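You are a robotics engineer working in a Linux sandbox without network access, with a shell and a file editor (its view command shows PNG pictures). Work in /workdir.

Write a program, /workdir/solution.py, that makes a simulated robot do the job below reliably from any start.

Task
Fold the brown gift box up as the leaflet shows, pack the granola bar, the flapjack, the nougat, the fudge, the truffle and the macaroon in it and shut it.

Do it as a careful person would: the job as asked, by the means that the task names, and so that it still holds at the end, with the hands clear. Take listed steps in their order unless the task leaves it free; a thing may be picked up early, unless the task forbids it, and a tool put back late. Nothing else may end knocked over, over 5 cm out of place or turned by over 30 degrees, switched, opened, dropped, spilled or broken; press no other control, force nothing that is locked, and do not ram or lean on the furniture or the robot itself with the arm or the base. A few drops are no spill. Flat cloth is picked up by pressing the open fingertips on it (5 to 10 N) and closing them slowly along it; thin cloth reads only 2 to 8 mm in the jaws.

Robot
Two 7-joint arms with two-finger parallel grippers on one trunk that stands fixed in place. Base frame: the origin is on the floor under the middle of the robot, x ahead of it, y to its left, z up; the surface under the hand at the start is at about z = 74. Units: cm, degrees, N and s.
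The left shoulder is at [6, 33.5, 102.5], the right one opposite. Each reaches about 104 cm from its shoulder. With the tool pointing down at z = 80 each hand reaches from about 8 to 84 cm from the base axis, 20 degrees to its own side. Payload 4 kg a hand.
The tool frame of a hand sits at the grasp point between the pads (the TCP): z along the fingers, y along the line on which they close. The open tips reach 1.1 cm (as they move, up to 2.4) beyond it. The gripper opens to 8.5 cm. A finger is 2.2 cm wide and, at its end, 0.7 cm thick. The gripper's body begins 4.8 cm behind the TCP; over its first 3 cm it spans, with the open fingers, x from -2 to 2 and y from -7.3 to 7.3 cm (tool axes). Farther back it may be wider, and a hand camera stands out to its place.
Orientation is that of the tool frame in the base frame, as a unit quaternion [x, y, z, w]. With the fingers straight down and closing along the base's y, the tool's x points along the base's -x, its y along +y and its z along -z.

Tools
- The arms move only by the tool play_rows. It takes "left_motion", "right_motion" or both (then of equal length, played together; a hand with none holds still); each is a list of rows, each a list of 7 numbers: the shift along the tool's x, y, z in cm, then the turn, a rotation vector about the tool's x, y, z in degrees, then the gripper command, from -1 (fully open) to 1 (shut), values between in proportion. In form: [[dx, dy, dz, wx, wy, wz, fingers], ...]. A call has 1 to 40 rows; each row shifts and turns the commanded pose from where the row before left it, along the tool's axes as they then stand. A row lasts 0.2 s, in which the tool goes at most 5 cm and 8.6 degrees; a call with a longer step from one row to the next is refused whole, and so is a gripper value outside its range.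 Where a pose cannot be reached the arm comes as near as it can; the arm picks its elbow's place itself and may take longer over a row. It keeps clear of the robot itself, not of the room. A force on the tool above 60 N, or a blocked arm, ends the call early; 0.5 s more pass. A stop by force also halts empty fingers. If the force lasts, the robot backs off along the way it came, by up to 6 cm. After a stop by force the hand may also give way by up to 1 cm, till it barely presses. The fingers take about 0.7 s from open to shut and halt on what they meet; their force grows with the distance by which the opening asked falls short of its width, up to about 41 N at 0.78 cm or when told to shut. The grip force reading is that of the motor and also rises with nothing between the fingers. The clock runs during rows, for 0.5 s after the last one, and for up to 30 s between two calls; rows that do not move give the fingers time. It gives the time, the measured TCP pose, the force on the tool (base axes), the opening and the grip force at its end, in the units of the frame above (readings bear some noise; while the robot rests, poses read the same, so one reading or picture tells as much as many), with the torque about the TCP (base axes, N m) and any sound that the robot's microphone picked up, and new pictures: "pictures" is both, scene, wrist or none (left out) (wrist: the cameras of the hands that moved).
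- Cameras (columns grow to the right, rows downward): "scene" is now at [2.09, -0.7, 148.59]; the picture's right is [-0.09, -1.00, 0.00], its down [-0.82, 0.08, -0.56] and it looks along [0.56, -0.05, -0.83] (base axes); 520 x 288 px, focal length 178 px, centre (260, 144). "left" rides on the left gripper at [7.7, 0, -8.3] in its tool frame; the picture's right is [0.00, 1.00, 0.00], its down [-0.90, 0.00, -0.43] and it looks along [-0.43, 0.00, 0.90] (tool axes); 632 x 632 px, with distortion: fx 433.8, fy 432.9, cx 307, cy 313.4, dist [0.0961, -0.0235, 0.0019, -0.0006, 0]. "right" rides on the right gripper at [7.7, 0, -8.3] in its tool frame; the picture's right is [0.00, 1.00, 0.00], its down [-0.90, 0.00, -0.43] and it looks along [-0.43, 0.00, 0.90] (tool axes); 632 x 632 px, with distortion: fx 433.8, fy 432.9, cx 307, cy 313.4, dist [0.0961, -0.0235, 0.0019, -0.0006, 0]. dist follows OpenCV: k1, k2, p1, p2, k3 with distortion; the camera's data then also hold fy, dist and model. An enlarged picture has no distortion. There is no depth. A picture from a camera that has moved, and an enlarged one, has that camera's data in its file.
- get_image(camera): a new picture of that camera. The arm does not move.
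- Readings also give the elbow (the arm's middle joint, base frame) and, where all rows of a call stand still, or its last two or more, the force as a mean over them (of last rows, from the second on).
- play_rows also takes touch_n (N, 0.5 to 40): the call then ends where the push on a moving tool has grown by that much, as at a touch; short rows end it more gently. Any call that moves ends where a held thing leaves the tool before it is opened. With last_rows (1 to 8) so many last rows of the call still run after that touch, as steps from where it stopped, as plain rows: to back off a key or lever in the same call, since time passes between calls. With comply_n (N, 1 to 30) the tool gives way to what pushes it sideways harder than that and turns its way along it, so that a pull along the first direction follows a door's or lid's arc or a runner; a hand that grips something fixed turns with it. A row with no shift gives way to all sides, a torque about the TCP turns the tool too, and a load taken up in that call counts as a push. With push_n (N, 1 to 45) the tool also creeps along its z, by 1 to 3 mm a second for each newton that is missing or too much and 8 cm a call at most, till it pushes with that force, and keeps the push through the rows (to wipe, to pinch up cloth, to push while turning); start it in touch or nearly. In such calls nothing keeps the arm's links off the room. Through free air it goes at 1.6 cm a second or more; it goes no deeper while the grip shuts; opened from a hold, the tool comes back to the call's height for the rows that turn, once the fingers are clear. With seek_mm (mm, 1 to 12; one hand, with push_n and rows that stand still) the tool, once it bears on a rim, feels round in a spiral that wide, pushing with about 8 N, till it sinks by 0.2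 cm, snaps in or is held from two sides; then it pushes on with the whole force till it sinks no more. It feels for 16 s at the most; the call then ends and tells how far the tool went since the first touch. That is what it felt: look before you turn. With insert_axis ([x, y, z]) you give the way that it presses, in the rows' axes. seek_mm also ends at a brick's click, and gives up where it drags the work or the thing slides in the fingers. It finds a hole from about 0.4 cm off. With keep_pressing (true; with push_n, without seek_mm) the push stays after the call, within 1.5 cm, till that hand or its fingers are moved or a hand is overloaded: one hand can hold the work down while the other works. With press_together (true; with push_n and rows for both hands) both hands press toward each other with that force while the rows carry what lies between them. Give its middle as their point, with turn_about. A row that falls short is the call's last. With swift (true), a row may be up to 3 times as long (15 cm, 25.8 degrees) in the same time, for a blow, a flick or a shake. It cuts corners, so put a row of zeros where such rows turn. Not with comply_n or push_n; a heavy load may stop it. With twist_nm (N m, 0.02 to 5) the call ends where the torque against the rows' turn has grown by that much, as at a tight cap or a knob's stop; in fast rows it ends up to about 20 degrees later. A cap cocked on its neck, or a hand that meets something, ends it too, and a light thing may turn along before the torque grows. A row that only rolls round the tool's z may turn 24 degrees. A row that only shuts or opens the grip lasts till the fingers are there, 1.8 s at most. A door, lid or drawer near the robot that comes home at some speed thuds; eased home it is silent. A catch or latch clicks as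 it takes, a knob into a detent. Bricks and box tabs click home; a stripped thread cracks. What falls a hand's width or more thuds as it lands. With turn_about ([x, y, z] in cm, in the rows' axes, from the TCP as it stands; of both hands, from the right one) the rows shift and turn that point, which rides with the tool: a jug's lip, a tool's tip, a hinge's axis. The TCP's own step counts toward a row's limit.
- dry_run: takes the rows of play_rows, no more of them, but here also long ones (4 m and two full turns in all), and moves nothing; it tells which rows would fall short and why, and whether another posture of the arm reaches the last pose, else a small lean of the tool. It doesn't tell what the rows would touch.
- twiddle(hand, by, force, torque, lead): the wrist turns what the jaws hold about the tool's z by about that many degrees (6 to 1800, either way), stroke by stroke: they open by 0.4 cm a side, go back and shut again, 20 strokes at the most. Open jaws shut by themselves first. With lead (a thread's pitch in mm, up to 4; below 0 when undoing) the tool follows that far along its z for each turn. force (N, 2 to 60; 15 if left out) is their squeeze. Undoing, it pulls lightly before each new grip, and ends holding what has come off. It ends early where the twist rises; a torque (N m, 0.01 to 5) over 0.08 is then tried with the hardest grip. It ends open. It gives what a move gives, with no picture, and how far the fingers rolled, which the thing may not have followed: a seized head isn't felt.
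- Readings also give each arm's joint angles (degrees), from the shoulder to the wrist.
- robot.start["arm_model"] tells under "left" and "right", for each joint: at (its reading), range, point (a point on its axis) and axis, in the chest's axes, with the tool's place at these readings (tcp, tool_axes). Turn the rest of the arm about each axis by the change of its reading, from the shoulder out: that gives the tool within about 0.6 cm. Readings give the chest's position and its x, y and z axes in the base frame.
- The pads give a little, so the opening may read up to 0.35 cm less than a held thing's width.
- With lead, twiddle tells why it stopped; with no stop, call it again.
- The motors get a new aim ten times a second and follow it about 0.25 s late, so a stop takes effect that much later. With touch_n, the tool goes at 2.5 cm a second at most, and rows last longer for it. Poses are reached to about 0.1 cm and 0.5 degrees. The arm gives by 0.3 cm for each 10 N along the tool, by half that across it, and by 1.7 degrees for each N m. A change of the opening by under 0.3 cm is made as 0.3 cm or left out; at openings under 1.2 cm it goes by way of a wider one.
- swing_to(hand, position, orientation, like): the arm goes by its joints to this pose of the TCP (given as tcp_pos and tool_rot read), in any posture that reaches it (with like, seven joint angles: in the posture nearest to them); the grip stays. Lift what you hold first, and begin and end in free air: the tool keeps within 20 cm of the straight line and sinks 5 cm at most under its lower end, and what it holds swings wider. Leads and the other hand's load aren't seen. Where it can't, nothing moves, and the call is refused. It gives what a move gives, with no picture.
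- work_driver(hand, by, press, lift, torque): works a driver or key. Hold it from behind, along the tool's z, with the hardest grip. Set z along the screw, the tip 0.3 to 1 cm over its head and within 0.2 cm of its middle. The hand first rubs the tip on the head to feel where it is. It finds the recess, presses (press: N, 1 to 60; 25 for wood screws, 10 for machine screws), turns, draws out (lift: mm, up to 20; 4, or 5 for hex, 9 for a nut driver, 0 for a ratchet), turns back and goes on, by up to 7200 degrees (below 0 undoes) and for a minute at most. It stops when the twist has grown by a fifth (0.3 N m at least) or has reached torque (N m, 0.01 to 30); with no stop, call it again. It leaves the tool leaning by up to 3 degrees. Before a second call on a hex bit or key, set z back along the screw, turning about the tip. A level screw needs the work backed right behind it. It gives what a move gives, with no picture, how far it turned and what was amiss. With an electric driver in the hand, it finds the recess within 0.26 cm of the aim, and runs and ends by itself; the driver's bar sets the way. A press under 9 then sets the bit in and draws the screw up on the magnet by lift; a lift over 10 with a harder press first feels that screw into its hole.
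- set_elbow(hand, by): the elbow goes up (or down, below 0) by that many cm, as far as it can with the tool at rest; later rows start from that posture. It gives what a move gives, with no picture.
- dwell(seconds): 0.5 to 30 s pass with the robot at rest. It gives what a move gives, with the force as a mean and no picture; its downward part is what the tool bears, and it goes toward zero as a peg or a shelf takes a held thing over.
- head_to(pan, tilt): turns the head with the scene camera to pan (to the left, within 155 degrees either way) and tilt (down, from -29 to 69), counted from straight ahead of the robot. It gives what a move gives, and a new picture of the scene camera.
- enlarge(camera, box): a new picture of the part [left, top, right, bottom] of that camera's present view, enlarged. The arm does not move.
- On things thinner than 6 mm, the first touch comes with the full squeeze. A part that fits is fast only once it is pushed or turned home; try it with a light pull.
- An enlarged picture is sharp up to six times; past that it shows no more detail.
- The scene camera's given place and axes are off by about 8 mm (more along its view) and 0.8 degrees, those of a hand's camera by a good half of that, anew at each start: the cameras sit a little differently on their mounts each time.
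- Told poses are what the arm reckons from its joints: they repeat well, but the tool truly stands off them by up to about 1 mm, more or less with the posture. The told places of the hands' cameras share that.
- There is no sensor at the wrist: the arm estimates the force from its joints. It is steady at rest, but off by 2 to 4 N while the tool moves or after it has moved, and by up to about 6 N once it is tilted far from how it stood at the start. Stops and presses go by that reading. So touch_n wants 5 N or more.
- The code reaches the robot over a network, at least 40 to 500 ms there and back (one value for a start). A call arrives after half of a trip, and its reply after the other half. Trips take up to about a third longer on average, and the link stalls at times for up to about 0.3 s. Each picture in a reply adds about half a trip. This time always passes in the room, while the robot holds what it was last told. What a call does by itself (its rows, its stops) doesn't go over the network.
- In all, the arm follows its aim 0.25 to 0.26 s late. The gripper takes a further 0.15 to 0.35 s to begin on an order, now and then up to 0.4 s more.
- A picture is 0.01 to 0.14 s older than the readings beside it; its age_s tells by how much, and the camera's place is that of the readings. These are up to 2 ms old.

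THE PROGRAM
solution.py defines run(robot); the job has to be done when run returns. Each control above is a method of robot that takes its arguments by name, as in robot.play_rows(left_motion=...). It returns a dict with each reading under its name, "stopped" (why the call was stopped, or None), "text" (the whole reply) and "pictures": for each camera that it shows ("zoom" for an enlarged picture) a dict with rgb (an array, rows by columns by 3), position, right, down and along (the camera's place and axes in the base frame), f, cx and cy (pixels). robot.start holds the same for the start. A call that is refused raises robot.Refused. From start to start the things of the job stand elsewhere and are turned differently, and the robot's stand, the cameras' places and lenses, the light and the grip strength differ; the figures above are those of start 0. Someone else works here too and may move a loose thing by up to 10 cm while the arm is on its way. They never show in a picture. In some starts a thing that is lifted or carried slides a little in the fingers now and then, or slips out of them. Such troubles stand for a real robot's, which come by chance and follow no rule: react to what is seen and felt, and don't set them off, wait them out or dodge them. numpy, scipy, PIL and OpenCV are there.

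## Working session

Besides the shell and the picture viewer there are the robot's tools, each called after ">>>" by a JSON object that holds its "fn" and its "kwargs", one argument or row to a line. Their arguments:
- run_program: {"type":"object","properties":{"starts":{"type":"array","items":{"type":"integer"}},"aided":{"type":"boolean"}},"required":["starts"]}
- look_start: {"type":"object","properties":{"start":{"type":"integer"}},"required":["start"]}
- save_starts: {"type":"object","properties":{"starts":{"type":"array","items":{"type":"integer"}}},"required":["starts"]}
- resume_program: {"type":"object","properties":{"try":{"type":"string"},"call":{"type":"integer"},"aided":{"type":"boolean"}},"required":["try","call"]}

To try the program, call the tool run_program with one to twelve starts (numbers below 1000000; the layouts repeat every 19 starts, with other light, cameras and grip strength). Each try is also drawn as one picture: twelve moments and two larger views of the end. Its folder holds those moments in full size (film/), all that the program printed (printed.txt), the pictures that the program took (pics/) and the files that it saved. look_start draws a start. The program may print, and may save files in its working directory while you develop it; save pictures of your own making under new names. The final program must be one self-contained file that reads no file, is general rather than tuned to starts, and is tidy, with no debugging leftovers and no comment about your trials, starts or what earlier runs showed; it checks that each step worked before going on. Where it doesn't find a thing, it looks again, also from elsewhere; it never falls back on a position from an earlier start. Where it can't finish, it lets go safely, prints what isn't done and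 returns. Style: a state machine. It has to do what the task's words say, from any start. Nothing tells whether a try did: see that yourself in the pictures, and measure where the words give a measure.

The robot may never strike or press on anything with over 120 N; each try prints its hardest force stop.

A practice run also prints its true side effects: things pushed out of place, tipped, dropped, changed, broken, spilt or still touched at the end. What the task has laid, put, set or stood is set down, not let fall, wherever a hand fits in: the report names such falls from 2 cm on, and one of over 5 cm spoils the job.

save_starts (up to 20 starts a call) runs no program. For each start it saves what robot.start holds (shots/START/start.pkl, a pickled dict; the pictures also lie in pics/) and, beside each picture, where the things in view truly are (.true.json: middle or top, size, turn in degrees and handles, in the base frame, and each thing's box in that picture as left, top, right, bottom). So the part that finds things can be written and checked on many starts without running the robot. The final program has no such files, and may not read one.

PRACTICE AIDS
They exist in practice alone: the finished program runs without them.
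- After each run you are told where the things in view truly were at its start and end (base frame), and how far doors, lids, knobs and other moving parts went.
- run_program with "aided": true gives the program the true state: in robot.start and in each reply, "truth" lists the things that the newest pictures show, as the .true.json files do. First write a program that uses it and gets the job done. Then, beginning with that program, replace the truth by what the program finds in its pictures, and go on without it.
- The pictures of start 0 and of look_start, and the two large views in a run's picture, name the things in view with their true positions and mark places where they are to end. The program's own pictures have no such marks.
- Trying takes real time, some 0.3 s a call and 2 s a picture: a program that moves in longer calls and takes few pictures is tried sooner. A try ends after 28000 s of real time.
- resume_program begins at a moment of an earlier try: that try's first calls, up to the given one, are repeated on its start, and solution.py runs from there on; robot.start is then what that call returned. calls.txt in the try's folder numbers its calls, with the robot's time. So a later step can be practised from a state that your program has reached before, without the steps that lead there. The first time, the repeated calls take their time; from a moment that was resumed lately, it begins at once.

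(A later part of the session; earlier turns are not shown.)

```bash
cd /workdir && sed -n 1,420p solution.py
```

```text
"""Folds the gift box as its leaflet shows, packs the six sweets and shuts it.

The job is a state machine: every round looks at the table, picks the first state whose work is
not done yet and runs it. Lengths are in cm, angles in degrees, forces in N.
"""
import re
from collections import Counter, namedtuple
from contextlib import suppress
from itertools import product

import cv2
import numpy as np
from scipy import ndimage
from scipy.optimize import least_squares
from scipy.spatial import cKDTree
from scipy.spatial.transform import Rotation

X, Y, Z = np.eye(3)
HANDS = ("left", "right")
TABLE_HEIGHT = 74.0


class Setback(Exception):
    """A state cannot go on as planned: the hands withdraw and the table is looked at again."""


# ---------------------------------------------------------------------------------- geometry

def unit(v):
    v = np.asarray(v, float)
    return v / np.linalg.norm(v, axis=-1, keepdims=True)


def cos_sin(degrees):
    return np.cos(np.radians(degrees)), np.sin(np.radians(degrees))


def wrap(degrees):
    return (degrees + 180.0) % 360.0 - 180.0


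def azimuth(v):
    return np.degrees(np.arctan2(v[1], v[0]))


def heading(degrees):
    return np.array([*cos_sin(degrees), 0.0])


def rotation(vector):
    return Rotation.from_rotvec(vector, degrees=True).as_matrix()


def rotation_vector(matrix):
    return Rotation.from_matrix(matrix).as_rotvec(degrees=True)


def sweep(first, last, step):
    """Evenly spaced values from first to last, at most step apart."""
    return np.linspace(first, last, int(np.ceil(abs(last - first) / step)) + 1)


class Frame:
    """A level frame on the table top; side = -1 mirrors its y axis."""

    def __init__(self, x=0.0, y=0.0, yaw=0.0, side=1):
        self.place, self.side = np.array([x, y, yaw], float), side
        self.origin, self.yaw = np.array([x, y, TABLE_HEIGHT]), yaw
        self.axes = np.column_stack([heading(yaw), side * heading(yaw + 90), Z])

    def moved(self, by):
        return Frame(*(self.place + by), self.side)

    def at(self, x, y, turn):
        """The frame that stands at a place given in this one."""
        return Frame(*self.world((x, y, 0))[:2], self.yaw + turn)

    def spot_of(self, other):
        return np.array([*self.local(other.origin)[:2], other.yaw - self.yaw])

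    def world(self, points):
        return self.origin + np.asarray(points, float) @ self.axes.T

    def local(self, points):
        return (np.asarray(points, float) - self.origin) @ self.axes

    def pose(self, tip, gap=0.0, camera=X, along=-Z):
        """The hand with the point between its tips at tip and its camera on the given side."""
        z = unit(self.axes @ along)
        y = unit(np.cross(z, self.axes @ camera))
        return Pose(self.world(tip) - z * tip_length(gap), np.column_stack([np.cross(y, z), y, z]), gap)


TABLE = Frame()


# ---------------------------------------------------------------------------------- the arms

Pose = namedtuple("Pose", "pos rot gap")
FULL_GAP = 8.5
PAD_HALF_WIDTH, PAD_THICKNESS = 1.1, 0.65
SHOULDER = {"left": np.array([6.0, 33.5, 102.5]), "right": np.array([6.0, -33.5, 102.5])}
HAND_LENGTH = 30.95
WRIST_NEAREST, WRIST_FARTHEST = 24.0, 71.0


def tip_length(gap):
    """How far the finger tips reach beyond the TCP at an opening."""
    return float(np.interp(gap, [1, 2.5, 4, 5, 6, 7, 8, 8.5], [2.4, 2.35, 2.2, 2.05, 1.87, 1.62, 1.29, 1.1]))


def tip_of(pose):
    return pose.pos + pose.rot[:, 2] * tip_length(pose.gap)


def wrist_of(pose):
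    return pose.pos - pose.rot[:, 2] * HAND_LENGTH


def out_of_reach(hand, pose, margin):
    """By how much the wrist is too far from its shoulder or too near to it."""
    reach = np.linalg.norm(wrist_of(pose) - SHOULDER[hand])
    return max(0, reach + margin - WRIST_FARTHEST, WRIST_NEAREST + margin - reach)


def shifted(pose, by):
    return pose._replace(pos=pose.pos + by)


def height_of(pose):
    return tip_of(pose)[2] - TABLE_HEIGHT


def raised(pose, height):
    """The pose with its tips at least that high over the table."""
    return shifted(pose, Z * max(0.0, height - height_of(pose)))


def leaning(toward, degrees):
    """Direction of the fingers of a hand whose wrist leans that far toward a level direction."""
    c, s = cos_sin(degrees)
    return -c * Z - s * unit(toward)


def hand_balls(pose):
    """Balls (x, y, z, radius) that together hold the fingers, the gripper and its camera."""
    half = pose.gap / 2
    finger = [(half + 0.6, 0.9, 1.0), (half + 0.8, 2.8, 1.2), (half + 1.6, 5.6, 1.7), (4 + 0.3 * half, 8.6, 2.2)]
    balls = np.array([(0, side * y, -back, radius) for y, back, radius in finger for side in (-1, 1)]
                     + [(-1, 0, -13, 4.5), (8.3, 0, -12.6, 3.2), (1, 0, -19, 6), (0, 0, -26, 5), (0, 0, -33, 5.5)])
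    return np.c_[tip_of(pose) + balls[:, :3] @ pose.rot.T, balls[:, 3]]


def lean_and_roll(hand, pose):
    """Splits an orientation into a lean and the camera's bearing, counted away from the shoulder."""
    z = pose.rot[:, 2]
    axis = np.cross(-Z, z)
    lean = axis / max(np.linalg.norm(axis), 1e-9) * np.degrees(np.arccos(np.clip(-z[2], -1, 1)))
    outward = azimuth(pose.pos - SHOULDER[hand])
    return lean, outward + wrap(azimuth(rotation(-lean) @ pose.rot[:, 0]) - outward)


def glide(hand, start, end):
    """Poses from start to end that roll the way the wrist's range allows."""
    (lean0, roll0), (lean1, roll1) = lean_and_roll(hand, start), lean_and_roll(hand, end)
    poses = []
    for t in np.linspace(0, 1, 2 + int(abs(roll1 - roll0) // 60))[1:]:
        camera = heading(roll0 + t * (roll1 - roll0))
        upright = np.column_stack([camera, np.cross(-Z, camera), -Z])
        rot = rotation(lean0 + t * (lean1 - lean0)) @ upright
        poses.append(Pose(start.pos + t * (end.pos - start.pos), rot, end.gap))
    return poses


def in_steps(start, path, step):
    """The path cut into steps that fit into one row each."""
    poses = []
    for end in path:
        spin = rotation_vector(start.rot.T @ end.rot)
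        count = int(max(1, np.ceil(np.linalg.norm(end.pos - start.pos) / step), np.ceil(np.linalg.norm(spin) / 8.4)))
        for t in np.arange(1, count + 1) / count:
            poses.append(Pose(start.pos + t * (end.pos - start.pos), start.rot @ rotation(spin * t), end.gap))
        start = end
    return poses


def row_between(old, new):
    grip = np.clip(1 - 2 * new.gap / FULL_GAP, -1, 1)
    return [float(v) for v in (*(old.rot.T @ (new.pos - old.pos)), *rotation_vector(old.rot.T @ new.rot), grip)]


class Arms:
    """Plays paths of poses on the robot and keeps the commanded poses and the last readings."""

    # Out of the head camera's way, with the elbows turned in, away from anything beside the robot.
    HOME = {"left": TABLE.pose((45, 38, 24)), "right": TABLE.pose((45, -31, 24))}
    POSTURE = {"left": [15, 14, 29, 99, -8, 68, 14], "right": [50, 20, 62, 100, -18, 71, 16]}

    def __init__(self, robot):
        self.robot, self.reading = robot, robot.start
        self.aim = {hand: self.measured(hand) for hand in HANDS}
        self.clicks = 0

    def measured(self, hand):
        rot = Rotation.from_quat(self.reading[hand + "_tool_rot"]).as_matrix()
        gap = float(np.clip(self.reading[hand + "_opening"], 0, FULL_GAP))
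        return Pose(np.array(self.reading[hand + "_tcp_pos"], float), rot, gap)

    def lag(self, hand):
        """How far the hand is held back from its aim."""
        return self.measured(hand).pos - self.aim[hand].pos

    def holds(self, hand):
        """Whether something keeps the fingers from the opening asked."""
        return self.measured(hand).gap > self.aim[hand].gap and self.reading[hand + "_finger_force"] > 1

    def balls(self, hand):
        """Balls that hold the hand and its forearm."""
        pose = self.measured(hand)
        forearm = np.linspace(wrist_of(pose), self.reading[hand + "_elbow"], 9)
        return np.vstack([hand_balls(pose), np.c_[forearm, np.full(9, 5.0)]])

    def play(self, paths, step=4.5, rest=0, carrying=False, **stops):
        """Moves the hands together along their paths and rests for some rows at the end."""
        poses = {hand: in_steps(self.aim[hand], path, step) + path[-1:] * rest for hand, path in paths.items()}
        count = min(40, max(map(len, poses.values())))
        sent = {hand: [self.aim[hand], *(path + path[-1:] * count)[:count]] for hand, path in poses.items()}
        motions = {hand + "_motion": list(map(row_between, path, path[1:])) for hand, path in sent.items()}
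        self._call(self.robot.play_rows, **motions, **stops)
        self.aim.update({hand: path[-1] for hand, path in sent.items()})

        stop = self.reading["stopped"] or ""
        slack = [hand for hand in HANDS if f"({hand} hand)" in stop or self._fell_short(hand)]
        for hand in slack:
            poses.setdefault(hand, [self.aim[hand]])
            self.aim[hand] = self.measured(hand)._replace(gap=self.aim[hand].gap)
        if "left the tool" in stop:
            if carrying and not all(map(self.holds, paths)):
                raise Setback("it slipped out of the fingers")
            # Card that springs off a finger ends a call too; the path simply goes on.
            row = re.search(r"row (\d+)", stop)
            count = max(1, int(row[1])) if row else count
        elif "as much as was asked" in stop:
            return
        elif stop or slack:
            raise Setback(stop or f"the {slack[0]} hand cannot get there")

        ahead = {hand: path[count:] or path[-1:] for hand, path in poses.items() if path[count:] or hand in slack}
        if ahead:
            self.play(ahead, 4.9, carrying=carrying, **stops)

    def move(self, hand, path, **options):
        self.play({hand: path}, **options)

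    def feel_down(self, hand, goal, **options):
        """Lowers the hand onto a pose, or till it touches something. Gives how far it stayed above."""
        self.move(hand, [raised(goal, height_of(self.aim[hand])), goal], step=0.45, touch_n=8, **options)
        return self.measured(hand).pos[2] - goal.pos[2]

    def set_gap(self, hand, gap):
        self.move(hand, [self.aim[hand]._replace(gap=min(gap, FULL_GAP))], rest=2)

    def route(self, hand, goal, height):
        """A path up to a height of the tips, over to above the goal and down onto it."""
        up = raised(self.aim[hand], height)
        return [up, *glide(hand, up, raised(goal, height)), goal]

    def go_home(self, heights):
        away = [hand for hand in heights if self.aim[hand] is not self.HOME[hand]]
        if away:
            self.play({hand: self.route(hand, self.HOME[hand], heights[hand]) for hand in away})
        for hand in away:
            drift = np.subtract(self.reading[hand + "_joint angles"], self.POSTURE[hand])
            if np.abs(drift).max() > 12 or np.linalg.norm(self.lag(hand)) > 0.2:
                self.swing_home(hand)
            self.aim[hand] = self.HOME[hand]

    def swing_home(self, hand):
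        home = self.HOME[hand]
        self._call(self.robot.swing_to, hand=hand, position=home.pos.tolist(), like=self.POSTURE[hand],
                   orientation=Rotation.from_matrix(home.rot).as_quat().tolist())
        if self.reading["stopped"]:
            self.aim[hand] = self.measured(hand)
            raise Setback(self.reading["stopped"])
        self.aim[hand] = home._replace(gap=self.aim[hand].gap)

    def wait(self, seconds):
        self._call(self.robot.dwell, seconds=seconds)

    def _call(self, control, **arguments):
        try:
            self.reading = control(**arguments)
        except self.robot.Refused as refusal:
            raise Setback(f"the move was refused ({refusal})") from refusal
        self.clicks += sum(line.count("click") for line in self.reading["text"].splitlines() if line.startswith("heard"))

    def _fell_short(self, hand):
        """Whether the robot has given up the aim, rather than being held back from it by a load."""
        twist = np.linalg.norm(rotation_vector(self.aim[hand].rot.T @ self.measured(hand).rot))
        load = np.linalg.norm(self.reading[hand + "_wrist_force"])
        return (hand + " hand out of reach" in self.reading["text"]
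                or np.linalg.norm(self.lag(hand)) > 0.5 + 0.09 * load or twist > 1.5 + 0.2 * load)


# ---------------------------------------------------------------------------------- the box
# Box frame: the origin lies under the middle of the base, x points away from the robot and y
# toward the lid. A panel turns up about a line through its hinge point, square to "out".

Panel = namedtuple("Panel", "parent hinge out corners")
Slab = namedtuple("Slab", "rot shift")
CARD = 0.3
WALL = 4.85
ENDS = {"far": 1, "near": -1}
ROLLED = {"front wall": 89.5, "wall top": 81.0, "inner wall": 98.0}


def cut_blank():
    def panel(parent, hinge, out, corners):
        return Panel(parent, np.array([*hinge, CARD / 2]), out, np.array([(*c, CARD / 2) for c in corners]))

    def strip(parent, y0, half0, y1, half1):
        return panel(parent, (0, y0), np.sign(y1 - y0) * Y, [(half0, y0), (half1, y1), (-half1, y1), (-half0, y0)])

    panels = {
        "base": strip(None, 8.15, 8.65, -8.15, 8.65),
        "front wall": strip("base", -8.15, 8.8, -12.95, 8.8),
        "wall top": strip("front wall", -12.95, 8.4, -13.65, 8.4),
        "inner wall": strip("wall top", -13.65, 8.35, -18.35, 8.1),
        "back wall": strip(None, 8.15, 8.65, 12.95, 8.65),
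        "lid": strip("back wall", 12.95, 8.2, 28.26, 8.2),
        "flap": strip("lid", 28.26, 7.7, 32.25, 6.6),
    }
    side = [(8.65, -7.83), (13.5, -7.83), (13.5, 7.83), (8.65, 7.83)]
    wing = [(8.2, 13.4), (9.65, 13.85), (10.7, 14.8), (12.2, 17.8), (12.2, 26.0), (8.2, 27.6)]
    for end, sx in ENDS.items():
        panels[end + " side"] = panel("base", (8.65 * sx, 0), sx * X, np.multiply(side, (sx, 1)))
        panels[end + " wing"] = panel("lid", (8.2 * sx, 21.9), sx * X, np.multiply(wing, (sx, 1)))
        for row, sy, tip in (("front", -1, 13.85), ("back", 1, 13.33)):
            ear = [(8.95, 7.83), (13.33, 7.83), (13.33, tip - 1.9), (12.33, tip), (8.95, tip)]
            panels[f"{end} {row} ear"] = panel(end + " side", (11.1 * sx, 7.83 * sy), sy * Y, np.multiply(ear, (sx, sy)))
    return panels


PANELS = cut_blank()


def rim_of(panel):
    """Points round a panel, the outward direction at each, and whether the card is cut there."""
    points, outward = [], []
    for a, b in zip(panel.corners, np.roll(panel.corners, -1, axis=0)):
        out = unit(np.cross(b - a, Z))
        count = round(np.linalg.norm(b - a) / 0.6)
        points += [a + (b - a) * (i + 0.5) / count for i in range(count)]
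        outward += [out * np.sign(out @ (a - panel.corners.mean(axis=0)))] * count
    outlines = [np.float32(other.corners[:, :2]) for other in PANELS.values()]
    cut = [all(cv2.pointPolygonTest(outline, (p + 0.05 * out)[:2], False) < 0 for outline in outlines)
           for p, out in zip(points, outward)]
    return np.array(points), np.array(outward), np.array(cut)


RIMS = {name: rim_of(panel) for name, panel in PANELS.items()}


def fold_up(angles):
    """How each panel has moved from the flat blank at these hinge angles."""
    slabs = {}
    for name, panel in PANELS.items():
        parent = slabs.get(panel.parent, Slab(np.eye(3), np.zeros(3)))
        rot = parent.rot @ rotation(np.array([panel.out[1], -panel.out[0], 0]) * angles[name])
        slabs[name] = Slab(rot, parent.shift + (parent.rot - rot) @ panel.hinge)
    return slabs


def carried(slab, points):
    return points @ slab.rot.T + slab.shift


def solids_of(slabs):
    """The corners of every panel, with the card's thickness."""
    return [carried(slab, np.vstack([PANELS[name].corners + Z * z for z in (-CARD / 2, CARD / 2)]))
            for name, slab in slabs.items()]


# ---------------------------------------------------------------------------------- pictures

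def tones(rgb):
    """Per pixel: a redness that shadows hardly change, yellowness, and brightness, as logarithms."""
    red, green, blue = cv2.split(np.log(cv2.GaussianBlur(np.float32(rgb), (0, 0), 0.8) + 4))
    return np.dstack([red - green - 0.35 * (green - blue), green - blue, green])


def read_at(image, pixels, outside=0.0):
    return ndimage.map_coordinates(np.float32(image), [pixels[..., 1], pixels[..., 0]], order=1, cval=outside)


class Camera:
    """What is learned about a camera: how far off its mount is, and how the table looks in it."""

    def __init__(self):
        self.mount = np.zeros(6)
        self.samples, self.table_tone = [], None

    def learn(self, tone):
        """Takes the lit table's tone from the first few pictures: it is the least red of the bright things."""
        if len(self.samples) < 4:
            self.samples.append(tone[::4, ::4].reshape(-1, 3))
            seen = np.vstack(self.samples)
            seen = seen[seen[:, 2] > np.percentile(seen[:, 2], 90) - 0.9]
            table = seen[seen[:, 0] < np.percentile(seen[:, 0], 8) + 0.05]
            self.table_tone = np.median(table[table[:, 2] > np.percentile(table[:, 2], 92) - 0.22], axis=0)


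class View:
    """A picture, with its colours counted from the table's."""

    def __init__(self, picture, camera, hidden=()):
        self.picture, self.camera = picture, camera
        self.shape = picture["rgb"].shape[:2]
        self.remount(camera.mount)
        tone = tones(picture["rgb"])
```

>>> {"fn": "run_program", "kwargs": {
  "starts": [100,101,102,103,104,105,106,107,108,109,110,111],
  "aided": false
}}

```text
start 100: the program ran to its end; ended at 992 s after 435 calls; force stops 0; side effects: none; picture: runs/057_start100/film.png
truly, at the start (base frame, cm): brown gift box middle [39.6, -11.4, 74.1], turned -20.0 degrees; granola bar middle [63.2, 28.0, 74.8], turned -150.0 degrees; brown gift box inside top [39.7, -11.3, 74.3], turned -20.0 degrees; flapjack middle [60.2, 13.6, 74.9], turned 131.0 degrees; nougat middle [68.1, 19.3, 75.0], turned -165.0 degrees; fudge middle [67.0, 2.4, 75.0], turned 140.0 degrees; truffle middle [54.7, -22.8, 75.1], turned 6.0 degrees; macaroon middle [60.7, -11.3, 75.1], turned 177.0 degrees; brown gift box right side middle [50.0, -15.2, 74.1], turned to 0.0 degrees (shut 90.0, open 0.0); brown gift box right front ear middle [46.4, -25.3, 74.1], turned to -0.0 degrees (shut 90.0, open 0.0); brown gift box front wall middle [36.1, -21.4, 74.1], turned to -0.0 degrees (shut 90.0, open 0.0); brown gift box wall top middle [35.2, -24.0, 74.1], turned to -0.0 degrees (shut 90.0, open 0.0); brown gift box right back ear middle [53.5, -5.2, 74.1], turned to 0.0 degrees (shut 90.0, open 0.0); brown gift box inner wall middle [34.3, -26.5, 74.1], turned to 0.0 degrees (shut 90.0, open 0.0); brown gift box back wall middle [43.2, -1.5, 74.1], turned to -0.0 degrees (shut 90.0, open 0.0); brown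 gift box lid flap middle [49.7, 17.0, 74.1], turned to 0.0 degrees (shut 90.0, open 0.0)
truly, at the end (base frame, cm): brown gift box middle [39.5, -6.6, 74.1], turned -1.0 degrees; granola bar middle [36.0, -6.6, 75.1], turned -91.0 degrees; brown gift box inside top [39.5, -6.4, 74.3], turned -1.0 degrees; flapjack middle [42.5, -2.4, 75.2], turned 0.0 degrees; nougat middle [43.1, -6.7, 75.3], turned -91.0 degrees; fudge middle [36.6, -2.0, 75.3], turned 90.0 degrees; brown gift box wall top middle [39.4, -14.4, 79.0], turned to 83.5 degrees (shut 90.0, open 0.0); brown gift box right front ear middle [45.1, -14.5, 76.6], turned to 89.6 degrees (shut 90.0, open 0.0); brown gift box front wall middle [39.4, -14.8, 76.6], turned to 89.4 degrees (shut 90.0, open 0.0); brown gift box inner wall middle [39.4, -14.0, 76.7], turned to 95.6 degrees (shut 90.0, open 0.0); brown gift box lid flap middle [39.4, -13.6, 76.7], turned to 86.2 degrees (shut 90.0, open 0.0); brown gift box lid middle [39.5, -5.9, 78.8], turned to 93.5 degrees (shut 90.0, open 0.0); brown gift box right lid wing middle [47.5, -6.3, 77.0], turned to 93.7 degrees (shut 90.0, open 0.0); brown gift box right side middle [48.1, -6.7, 76.6], turned to 89.4 degrees (shut 90.0, open 0.0); brown gift box left lid wing middle [31.4, -6.0, 77.0], turned to 94.8 degrees (shut 90.0, open 0.0); brown gift box left side middle [30.8, -6.5, 76.6], turned to 89.4 degrees (shut 90.0, open 0.0)
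truly, parts that move: brown gift box right side turns from 90 (shut) to 0 (open) degrees: 0 at the start, 0 to 146.7 on the way, 89.4 at the end; brown gift box right front ear turns from 90 (shut) to 0 (open) degrees: -0 at the start, -27.9 to 151.2 on the way, 89.6 at the end; brown gift box front wall turns from 90 (shut) to 0 (open) degrees: -0 at the start, -0 to 91.4 on the way, 89.4 at the end; brown gift box wall top turns from 90 (shut) to 0 (open) degrees: -0 at the start, -0 to 83.6 on the way, 83.5 at the end; brown gift box right back ear turns from 90 (shut) to 0 (open) degrees: 0 at the start, -27.9 to 149.6 on the way, 89.4 at the end; brown gift box inner wall turns from 90 (shut) to 0 (open) degrees: 0 at the start, 0 to 121.5 on the way, 95.6 at the end; brown gift box back wall turns from 90 (shut) to 0 (open) degrees: -0 at the start, -0 to 90.5 on the way, 87.4 at the end; brown gift box lid flap turns from 90 (shut) to 0 (open) degrees: 0 at the start, 0 to 118.3 on the way, 86.2 at the end
The box is folded, packed and shut.

start 101: the program ran to its end; ended at 896 s after 415 calls; force stops 0; side effects: none; picture: runs/057_start101/film.png
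truly, at the start (base frame, cm): brown gift box middle [47.1, -5.9, 74.1], turned 164.0 degrees; granola bar middle [68.5, -3.0, 74.8], turned -62.0 degrees; brown gift box inside top [47.0, -6.1, 74.3], turned 164.0 degrees; flapjack middle [62.6, 14.0, 74.9], turned 39.0 degrees; nougat middle [62.9, -19.8, 75.0], turned 129.0 degrees; fudge middle [71.3, -19.9, 75.0], turned -169.0 degrees; truffle middle [69.4, -33.7, 75.1], turned -162.0 degrees; macaroon middle [65.2, -27.1, 75.1], turned -9.0 degrees; brown gift box left lid wing middle [51.1, -28.8, 74.1], turned to 0.0 degrees (shut 90.0, open 0.0); brown gift box lid middle [41.5, -25.8, 74.1], turned to 0.0 degrees (shut 90.0, open 0.0); brown gift box lid flap middle [39.0, -35.1, 74.1], turned to 0.0 degrees (shut 90.0, open 0.0); brown gift box left back ear middle [54.9, -19.0, 74.1], turned to 0.0 degrees (shut 90.0, open 0.0); brown gift box back wall middle [44.2, -16.1, 74.1], turned to -0.0 degrees (shut 90.0, open 0.0); brown gift box right lid wing middle [31.8, -23.4, 74.1], turned to 0.0 degrees (shut 90.0, open 0.0); brown gift box right front ear middle [39.3, 7.4, 74.1], turned to -0.0 degrees (shut 90.0, open 0.0); brown gift box wall top middle [50.6, 6.9, 74.1], turned to -0.0 degrees (shut 90.0, open 0.0)
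truly, at the end (base frame, cm): brown gift box middle [45.4, -4.5, 74.1], turned 178.0 degrees; granola bar middle [41.9, -4.4, 75.1], turned -92.0 degrees; brown gift box inside top [45.4, -4.6, 74.3], turned 178.0 degrees; flapjack middle [48.2, -8.7, 75.2], turned -2.0 degrees; nougat middle [48.9, -4.4, 75.3], turned 88.0 degrees; fudge middle [42.2, -8.8, 75.3], turned -2.0 degrees; truffle middle [42.5, -0.4, 75.4], turned -76.0 degrees; macaroon middle [48.3, -0.6, 75.4], turned 48.0 degrees; brown gift box back wall middle [45.1, -12.7, 76.6], turned to 87.4 degrees (shut 90.0, open 0.0); brown gift box left back ear middle [51.1, -12.5, 76.6], turned to 89.4 degrees (shut 90.0, open 0.0); brown gift box right back ear middle [39.2, -12.1, 76.6], turned to 89.4 degrees (shut 90.0, open 0.0); brown gift box lid middle [45.4, -5.2, 78.8], turned to 93.5 degrees (shut 90.0, open 0.0); brown gift box right lid wing middle [37.3, -4.6, 77.0], turned to 93.2 degrees (shut 90.0, open 0.0); brown gift box left side middle [54.1, -4.8, 76.6], turned to 89.4 degrees (shut 90.0, open 0.0); brown gift box right side middle [36.7, -4.2, 76.6], turned to 89.4 degrees (shut 90.0, open 0.0); brown gift box wall top middle [45.7, 3.4, 79.0], turned to 80.8 degrees (shut 90.0, open 0.0)
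truly, parts that move: brown gift box left lid wing turns from 90 (shut) to 0 (open) degrees: 0 at the start, 0 to 156 on the way, 92 at the end; brown gift box lid turns from 90 (shut) to 0 (open) degrees: 0 at the start, -0.7 to 93.5 on the way, 93.5 at the end; brown gift box lid flap turns from 90 (shut) to 0 (open) degrees: 0 at the start, 0 to 115.4 on the way, 93.2 at the end; brown gift box left back ear turns from 90 (shut) to 0 (open) degrees: 0 at the start, -26.7 to 149.6 on the way, 89.4 at the end; brown gift box back wall turns from 90 (shut) to 0 (open) degrees: -0 at the start, -0 to 90.5 on the way, 87.4 at the end; brown gift box right lid wing turns from 90 (shut) to 0 (open) degrees: 0 at the start, 0 to 157.9 on the way, 93.2 at the end; brown gift box right front ear turns from 90 (shut) to 0 (open) degrees: -0 at the start, -53.8 to 153.3 on the way, 89.6 at the end; brown gift box wall top turns from 90 (shut) to 0 (open) degrees: -0 at the start, -0 to 81 on the way, 80.8 at the end
fudge: it has been moved
The box is folded, packed and shut.

start 102: the program ran to its end; ended at 770 s after 421 calls; force stops 0; side effects: none; picture: runs/057_start102/film.png
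truly, at the start (base frame, cm): brown gift box middle [43.5, -13.4, 74.1], turned 21.0 degrees; granola bar middle [61.6, 13.8, 74.8], turned 173.0 degrees; brown gift box inside top [43.4, -13.2, 74.3], turned 21.0 degrees; flapjack middle [70.0, 8.1, 74.9], turned -94.0 degrees; nougat middle [67.0, -21.6, 75.0], turned -147.0 degrees; fudge middle [72.2, -28.0, 75.0], turned 168.0 degrees; truffle middle [67.6, -40.1, 75.1], turned -121.0 degrees; macaroon middle [60.4, -5.7, 75.1], turned 63.0 degrees; brown gift box right lid wing middle [45.2, 9.8, 74.1], turned to 0.0 degrees (shut 90.0, open 0.0); brown gift box inner wall middle [49.3, -28.3, 74.1], turned to 0.0 degrees (shut 90.0, open 0.0); brown gift box lid middle [36.0, 5.8, 74.1], turned to -0.0 degrees (shut 90.0, open 0.0); brown gift box lid flap middle [32.5, 14.8, 74.1], turned to 0.0 degrees (shut 90.0, open 0.0); brown gift box right back ear middle [49.9, 0.4, 74.1], turned to 0.0 degrees (shut 90.0, open 0.0); brown gift box wall top middle [48.3, -25.8, 74.1], turned to -0.0 degrees (shut 90.0, open 0.0); brown gift box back wall middle [39.6, -3.5, 74.1], turned to -0.0 degrees (shut 90.0, open 0.0); brown gift box front wall middle [47.3, -23.2, 74.1], turned to -0.0 degrees (shut 90.0, open 0.0)
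truly, at the end (base frame, cm): brown gift box middle [44.5, 3.7, 74.1], turned 2.0 degrees; granola bar middle [41.5, 3.5, 75.1], turned -88.0 degrees; brown gift box inside top [44.5, 3.9, 74.3], turned 2.0 degrees; flapjack middle [47.5, 8.1, 75.2], turned -178.0 degrees; nougat middle [48.2, 3.6, 75.3], turned -88.0 degrees; fudge middle [41.4, 7.8, 75.3], turned -88.0 degrees; truffle middle [41.8, -1.0, 75.4], turned -29.0 degrees; macaroon middle [47.6, -0.7, 75.4], turned 95.0 degrees; brown gift box wall top middle [44.8, -4.1, 79.0], turned to 81.4 degrees (shut 90.0, open 0.0); brown gift box back wall middle [44.3, 11.9, 76.6], turned to 88.5 degrees (shut 90.0, open 0.0); brown gift box front wall middle [44.8, -4.5, 76.6], turned to 89.5 degrees (shut 90.0, open 0.0); brown gift box right back ear middle [50.3, 11.7, 76.6], turned to 89.5 degrees (shut 90.0, open 0.0); brown gift box inner wall middle [44.8, -3.8, 76.7], turned to 97.7 degrees (shut 90.0, open 0.0); brown gift box left back ear middle [38.3, 11.4, 76.6], turned to 89.5 degrees (shut 90.0, open 0.0); brown gift box lid flap middle [44.8, -3.3, 76.7], turned to 87.3 degrees (shut 90.0, open 0.0); brown gift box lid middle [44.5, 4.3, 78.8], turned to 92.6 degrees (shut 90.0, open 0.0)
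truly, parts that move: brown gift box right lid wing turns from 90 (shut) to 0 (open) degrees: 0 at the start, 0 to 158.5 on the way, 93.3 at the end; brown gift box inner wall turns from 90 (shut) to 0 (open) degrees: 0 at the start, 0 to 121.8 on the way, 97.7 at the end; brown gift box lid turns from 90 (shut) to 0 (open) degrees: -0 at the start, -0.9 to 92.6 on the way, 92.6 at the end; brown gift box lid flap turns from 90 (shut) to 0 (open) degrees: 0 at the start, 0 to 116.9 on the way, 87.3 at the end; brown gift box right back ear turns from 90 (shut) to 0 (open) degrees: 0 at the start, -27.9 to 150.2 on the way, 89.5 at the end; brown gift box wall top turns from 90 (shut) to 0 (open) degrees: -0 at the start, -0 to 81.5 on the way, 81.4 at the end; brown gift box back wall turns from 90 (shut) to 0 (open) degrees: -0 at the start, -0 to 90.5 on the way, 88.5 at the end; brown gift box front wall turns from 90 (shut) to 0 (open) degrees: -0 at the start, -0 to 91.7 on the way, 89.5 at the end
The box is folded, packed and shut.

start 103: the program ran to its end; ended at 810 s after 424 calls; force stops 0; side effects: none; picture: runs/057_start103/film.png
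truly, at the start (base frame, cm): brown gift box middle [42.7, -3.0, 74.1], turned 37.0 degrees; granola bar middle [64.6, 14.4, 74.8], turned -170.0 degrees; brown gift box inside top [42.6, -2.9, 74.3], turned 37.0 degrees; flapjack middle [65.5, 6.3, 74.9], turned 164.0 degrees; nougat middle [59.1, -31.6, 75.0], turned -38.0 degrees; fudge middle [72.5, -11.9, 75.0], turned 14.0 degrees; truffle middle [64.5, -24.0, 75.1], turned 159.0 degrees; macaroon middle [58.7, -21.0, 75.1], turned 91.0 degrees; brown gift box right back ear middle [45.0, 12.1, 74.1], turned to 0.0 degrees (shut 90.0, open 0.0); brown gift box right side middle [51.5, 3.7, 74.1], turned to 0.0 degrees (shut 90.0, open 0.0); brown gift box back wall middle [36.2, 5.4, 74.1], turned to -0.0 degrees (shut 90.0, open 0.0); brown gift box right lid wing middle [37.9, 19.7, 74.1], turned to 0.0 degrees (shut 90.0, open 0.0); brown gift box inner wall middle [52.4, -15.7, 74.1], turned to -0.0 degrees (shut 90.0, open 0.0); brown gift box left front ear middle [40.4, -18.2, 74.1], turned to -0.0 degrees (shut 90.0, open 0.0); brown gift box lid middle [30.1, 13.4, 74.1], turned to -0.0 degrees (shut 90.0, open 0.0); brown gift box wall top middle [50.8, -13.6, 74.1], turned to -0.0 degrees (shut 90.0, open 0.0)
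truly, at the end (base frame, cm): brown gift box middle [44.5, -1.1, 74.1], turned 4.0 degrees; granola bar middle [41.4, -1.5, 75.1], turned -85.0 degrees; brown gift box inside top [44.5, -0.9, 74.3], turned 4.0 degrees; flapjack middle [47.1, 3.3, 75.2], turned -176.0 degrees; nougat middle [48.0, -1.0, 75.3], turned -85.0 degrees; fudge middle [41.1, 2.8, 75.3], turned 95.0 degrees; truffle middle [42.1, -6.0, 75.4], turned -106.0 degrees; macaroon middle [47.8, -5.5, 75.4], turned 139.0 degrees; brown gift box wall top middle [45.1, -8.9, 79.0], turned to 80.0 degrees (shut 90.0, open 0.0); brown gift box front wall middle [45.1, -9.3, 76.6], turned to 89.5 degrees (shut 90.0, open 0.0); brown gift box inner wall middle [45.0, -8.5, 76.7], turned to 99.0 degrees (shut 90.0, open 0.0); brown gift box lid flap middle [45.0, -8.1, 76.8], turned to 86.4 degrees (shut 90.0, open 0.0); brown gift box lid middle [44.4, -0.4, 78.8], turned to 93.3 degrees (shut 90.0, open 0.0); brown gift box left lid wing middle [36.4, -1.3, 77.0], turned to 93.6 degrees (shut 90.0, open 0.0); brown gift box left side middle [35.8, -1.7, 76.6], turned to 89.3 degrees (shut 90.0, open 0.0); brown gift box back wall middle [43.9, 7.2, 76.6], turned to 87.4 degrees (shut 90.0, open 0.0)
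truly, parts that move: brown gift box right back ear turns from 90 (shut) to 0 (open) degrees: 0 at the start, -25.7 to 150.6 on the way, 89.5 at the end; brown gift box right side turns from 90 (shut) to 0 (open) degrees: 0 at the start, 0 to 145.4 on the way, 89.3 at the end; brown gift box back wall turns from 90 (shut) to 0 (open) degrees: -0 at the start, -0 to 90.5 on the way, 87.4 at the end; brown gift box right lid wing turns from 90 (shut) to 0 (open) degrees: 0 at the start, 0 to 157 on the way, 92.4 at the end; brown gift box inner wall turns from 90 (shut) to 0 (open) degrees: -0 at the start, -0 to 121.8 on the way, 99 at the end; brown gift box left front ear turns from 90 (shut) to 0 (open) degrees: -0 at the start, -58.8 to 151.4 on the way, 89.6 at the end; brown gift box lid turns from 90 (shut) to 0 (open) degrees: -0 at the start, -0.9 to 93.3 on the way, 93.3 at the end; brown gift box wall top turns from 90 (shut) to 0 (open) degrees: -0 at the start, -0 to 80.3 on the way, 80 at the end
nougat: it has been moved
The box is folded, packed and shut.

start 104: the program ran to its end; ended at 836 s after 414 calls; force stops 0; side effects: none; picture: runs/057_start104/film.png
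truly, at the start (base frame, cm): brown gift box middle [39.9, -2.8, 74.1], turned 2.0 degrees; granola bar middle [65.5, 21.9, 74.8], turned 134.0 degrees; brown gift box inside top [39.9, -2.6, 74.3], turned 2.0 degrees; flapjack middle [58.9, 7.9, 74.9], turned 7.0 degrees; nougat middle [57.1, -19.9, 75.0], turned 150.0 degrees; fudge middle [67.4, -6.0, 75.0], turned 7.0 degrees; truffle middle [64.5, -23.3, 75.1], turned 149.0 degrees; macaroon middle [60.0, -6.2, 75.1], turned 59.0 degrees; brown gift box right lid wing middle [49.3, 18.4, 74.1], turned to 0.0 degrees (shut 90.0, open 0.0); brown gift box right back ear middle [50.6, 8.0, 74.1], turned to 0.0 degrees (shut 90.0, open 0.0); brown gift box lid middle [39.3, 17.8, 74.1], turned to 0.0 degrees (shut 90.0, open 0.0); brown gift box inner wall middle [40.3, -18.8, 74.1], turned to 0.0 degrees (shut 90.0, open 0.0); brown gift box lid flap middle [39.0, 27.4, 74.1], turned to 0.0 degrees (shut 90.0, open 0.0); brown gift box wall top middle [40.3, -16.1, 74.1], turned to -0.0 degrees (shut 90.0, open 0.0); brown gift box right front ear middle [51.2, -13.2, 74.1], turned to -0.0 degrees (shut 90.0, open 0.0); brown gift box front wall middle [40.2, -13.4, 74.1], turned to -0.0 degrees (shut 90.0, open 0.0)
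truly, at the end (base frame, cm): brown gift box middle [38.9, -6.3, 74.1], turned -1.0 degrees; granola bar middle [35.3, -6.4, 75.1], turned 89.0 degrees; brown gift box inside top [38.9, -6.1, 74.3], turned -1.0 degrees; flapjack middle [41.6, -2.1, 75.2], turned -1.0 degrees; nougat middle [42.4, -6.4, 75.3], turned 89.0 degrees; brown gift box wall top middle [38.7, -14.1, 79.0], turned to 81.5 degrees (shut 90.0, open 0.0); brown gift box right front ear middle [44.5, -14.2, 76.6], turned to 89.6 degrees (shut 90.0, open 0.0); brown gift box front wall middle [38.7, -14.5, 76.6], turned to 89.5 degrees (shut 90.0, open 0.0); brown gift box inner wall middle [38.7, -13.8, 76.7], turned to 97.5 degrees (shut 90.0, open 0.0); brown gift box lid flap middle [38.7, -13.3, 76.8], turned to 86.4 degrees (shut 90.0, open 0.0); brown gift box lid middle [38.9, -5.6, 78.8], turned to 93.3 degrees (shut 90.0, open 0.0); brown gift box right lid wing middle [47.0, -6.0, 77.0], turned to 93.1 degrees (shut 90.0, open 0.0); brown gift box right side middle [47.6, -6.5, 76.6], turned to 89.3 degrees (shut 90.0, open 0.0); brown gift box left lid wing middle [30.8, -5.7, 77.0], turned to 93.2 degrees (shut 90.0, open 0.0); brown gift box left side middle [30.2, -6.1, 76.6], turned to 89.3 degrees (shut 90.0, open 0.0); brown gift box right back ear middle [45.0, 1.4, 76.6], turned to 89.4 degrees (shut 90.0, open 0.0)
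truly, parts that move: brown gift box right lid wing turns from 90 (shut) to 0 (open) degrees: 0 at the start, 0 to 157.8 on the way, 93.1 at the end; brown gift box right back ear turns from 90 (shut) to 0 (open) degrees: 0 at the start, -27.9 to 149.2 on the way, 89.4 at the end; brown gift box lid turns from 90 (shut) to 0 (open) degrees: 0 at the start, -1.5 to 93.3 on the way, 93.3 at the end; brown gift box inner wall turns from 90 (shut) to 0 (open) degrees: 0 at the start, 0 to 121.4 on the way, 97.5 at the end; brown gift box lid flap turns from 90 (shut) to 0 (open) degrees: 0 at the start, 0 to 118.2 on the way, 86.4 at the end; brown gift box wall top turns from 90 (shut) to 0 (open) degrees: -0 at the start, -0 to 81.8 on the way, 81.5 at the end; brown gift box right front ear turns from 90 (shut) to 0 (open) degrees: -0 at the start, -27.9 to 150.4 on the way, 89.6 at the end; brown gift box front wall turns from 90 (shut) to 0 (open) degrees: -0 at the start, -0 to 91.5 on the way, 89.5 at the end
The box is folded, packed and shut.

start 105: the program ran to its end; ended at 785 s after 414 calls; force stops 0; side effects: none; picture: runs/057_start105/film.png
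truly, at the start (base frame, cm): brown gift box middle [41.8, -7.4, 74.1], turned 1.0 degrees; granola bar middle [67.0, 10.8, 74.8], turned 177.0 degrees; brown gift box inside top [41.8, -7.3, 74.3], turned 1.0 degrees; flapjack middle [60.2, 11.6, 74.9], turned 103.0 degrees; nougat middle [54.3, -31.0, 75.0], turned -69.0 degrees; fudge middle [67.8, -18.8, 75.0], turned -131.0 degrees; truffle middle [60.0, -15.6, 75.1], turned -11.0 degrees; macaroon middle [65.5, -0.6, 75.1], turned -177.0 degrees; brown gift box right lid wing middle [51.3, 13.8, 74.1], turned to 0.0 degrees (shut 90.0, open 0.0); brown gift box lid middle [41.3, 13.2, 74.1], turned to 0.0 degrees (shut 90.0, open 0.0); brown gift box lid flap middle [41.0, 22.8, 74.1], turned to 0.0 degrees (shut 90.0, open 0.0); brown gift box right back ear middle [52.6, 3.4, 74.1], turned to 0.0 degrees (shut 90.0, open 0.0); brown gift box inner wall middle [42.2, -23.4, 74.1], turned to 0.0 degrees (shut 90.0, open 0.0); brown gift box back wall middle [41.6, 3.1, 74.1], turned to -0.0 degrees (shut 90.0, open 0.0); brown gift box wall top middle [42.2, -20.7, 74.1], turned to -0.0 degrees (shut 90.0, open 0.0); brown gift box front wall middle [42.1, -18.0, 74.1], turned to -0.0 degrees (shut 90.0, open 0.0)
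truly, at the end (base frame, cm): brown gift box middle [44.1, -2.3, 74.1], turned 0.0 degrees; granola bar middle [40.7, -2.4, 75.1], turned -90.0 degrees; brown gift box inside top [44.1, -2.2, 74.3], turned 0.0 degrees; flapjack middle [46.9, 1.8, 75.2], turned 0.0 degrees; nougat middle [48.1, -2.6, 75.3], turned -90.0 degrees; fudge middle [41.1, 2.2, 75.3], turned -90.0 degrees; truffle middle [41.2, -6.7, 75.4], turned 48.0 degrees; macaroon middle [47.1, -6.5, 75.4], turned -147.0 degrees; brown gift box wall top middle [44.2, -10.2, 79.0], turned to 81.5 degrees (shut 90.0, open 0.0); brown gift box front wall middle [44.2, -10.5, 76.6], turned to 89.5 degrees (shut 90.0, open 0.0); brown gift box inner wall middle [44.2, -9.8, 76.7], turned to 97.5 degrees (shut 90.0, open 0.0); brown gift box lid flap middle [44.2, -9.4, 76.8], turned to 87.0 degrees (shut 90.0, open 0.0); brown gift box lid middle [44.1, -1.7, 78.9], turned to 92.8 degrees (shut 90.0, open 0.0); brown gift box right side middle [52.8, -2.3, 76.6], turned to 89.3 degrees (shut 90.0, open 0.0); brown gift box left lid wing middle [36.0, -2.0, 77.0], turned to 92.8 degrees (shut 90.0, open 0.0); brown gift box left side middle [35.5, -2.4, 76.6], turned to 89.3 degrees (shut 90.0, open 0.0)
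truly, parts that move: brown gift box right lid wing turns from 90 (shut) to 0 (open) degrees: 0 at the start, 0 to 157.2 on the way, 92.6 at the end; brown gift box lid turns from 90 (shut) to 0 (open) degrees: 0 at the start, -1.3 to 92.8 on the way, 92.8 at the end; brown gift box lid flap turns from 90 (shut) to 0 (open) degrees: 0 at the start, 0 to 115.8 on the way, 87 at the end; brown gift box right back ear turns from 90 (shut) to 0 (open) degrees: 0 at the start, -27.9 to 147.9 on the way, 89.4 at the end; brown gift box inner wall turns from 90 (shut) to 0 (open) degrees: 0 at the start, 0 to 121.7 on the way, 97.5 at the end; brown gift box back wall turns from 90 (shut) to 0 (open) degrees: -0 at the start, -0 to 90.5 on the way, 87.8 at the end; brown gift box wall top turns from 90 (shut) to 0 (open) degrees: -0 at the start, -0 to 81.9 on the way, 81.5 at the end; brown gift box front wall turns from 90 (shut) to 0 (open) degrees: -0 at the start, -0 to 91.5 on the way, 89.5 at the end
The box is folded, packed and shut.

start 106: the program ran to its end; ended at 755 s after 422 calls; force stops 0; side effects: none; picture: runs/057_start106/film.png
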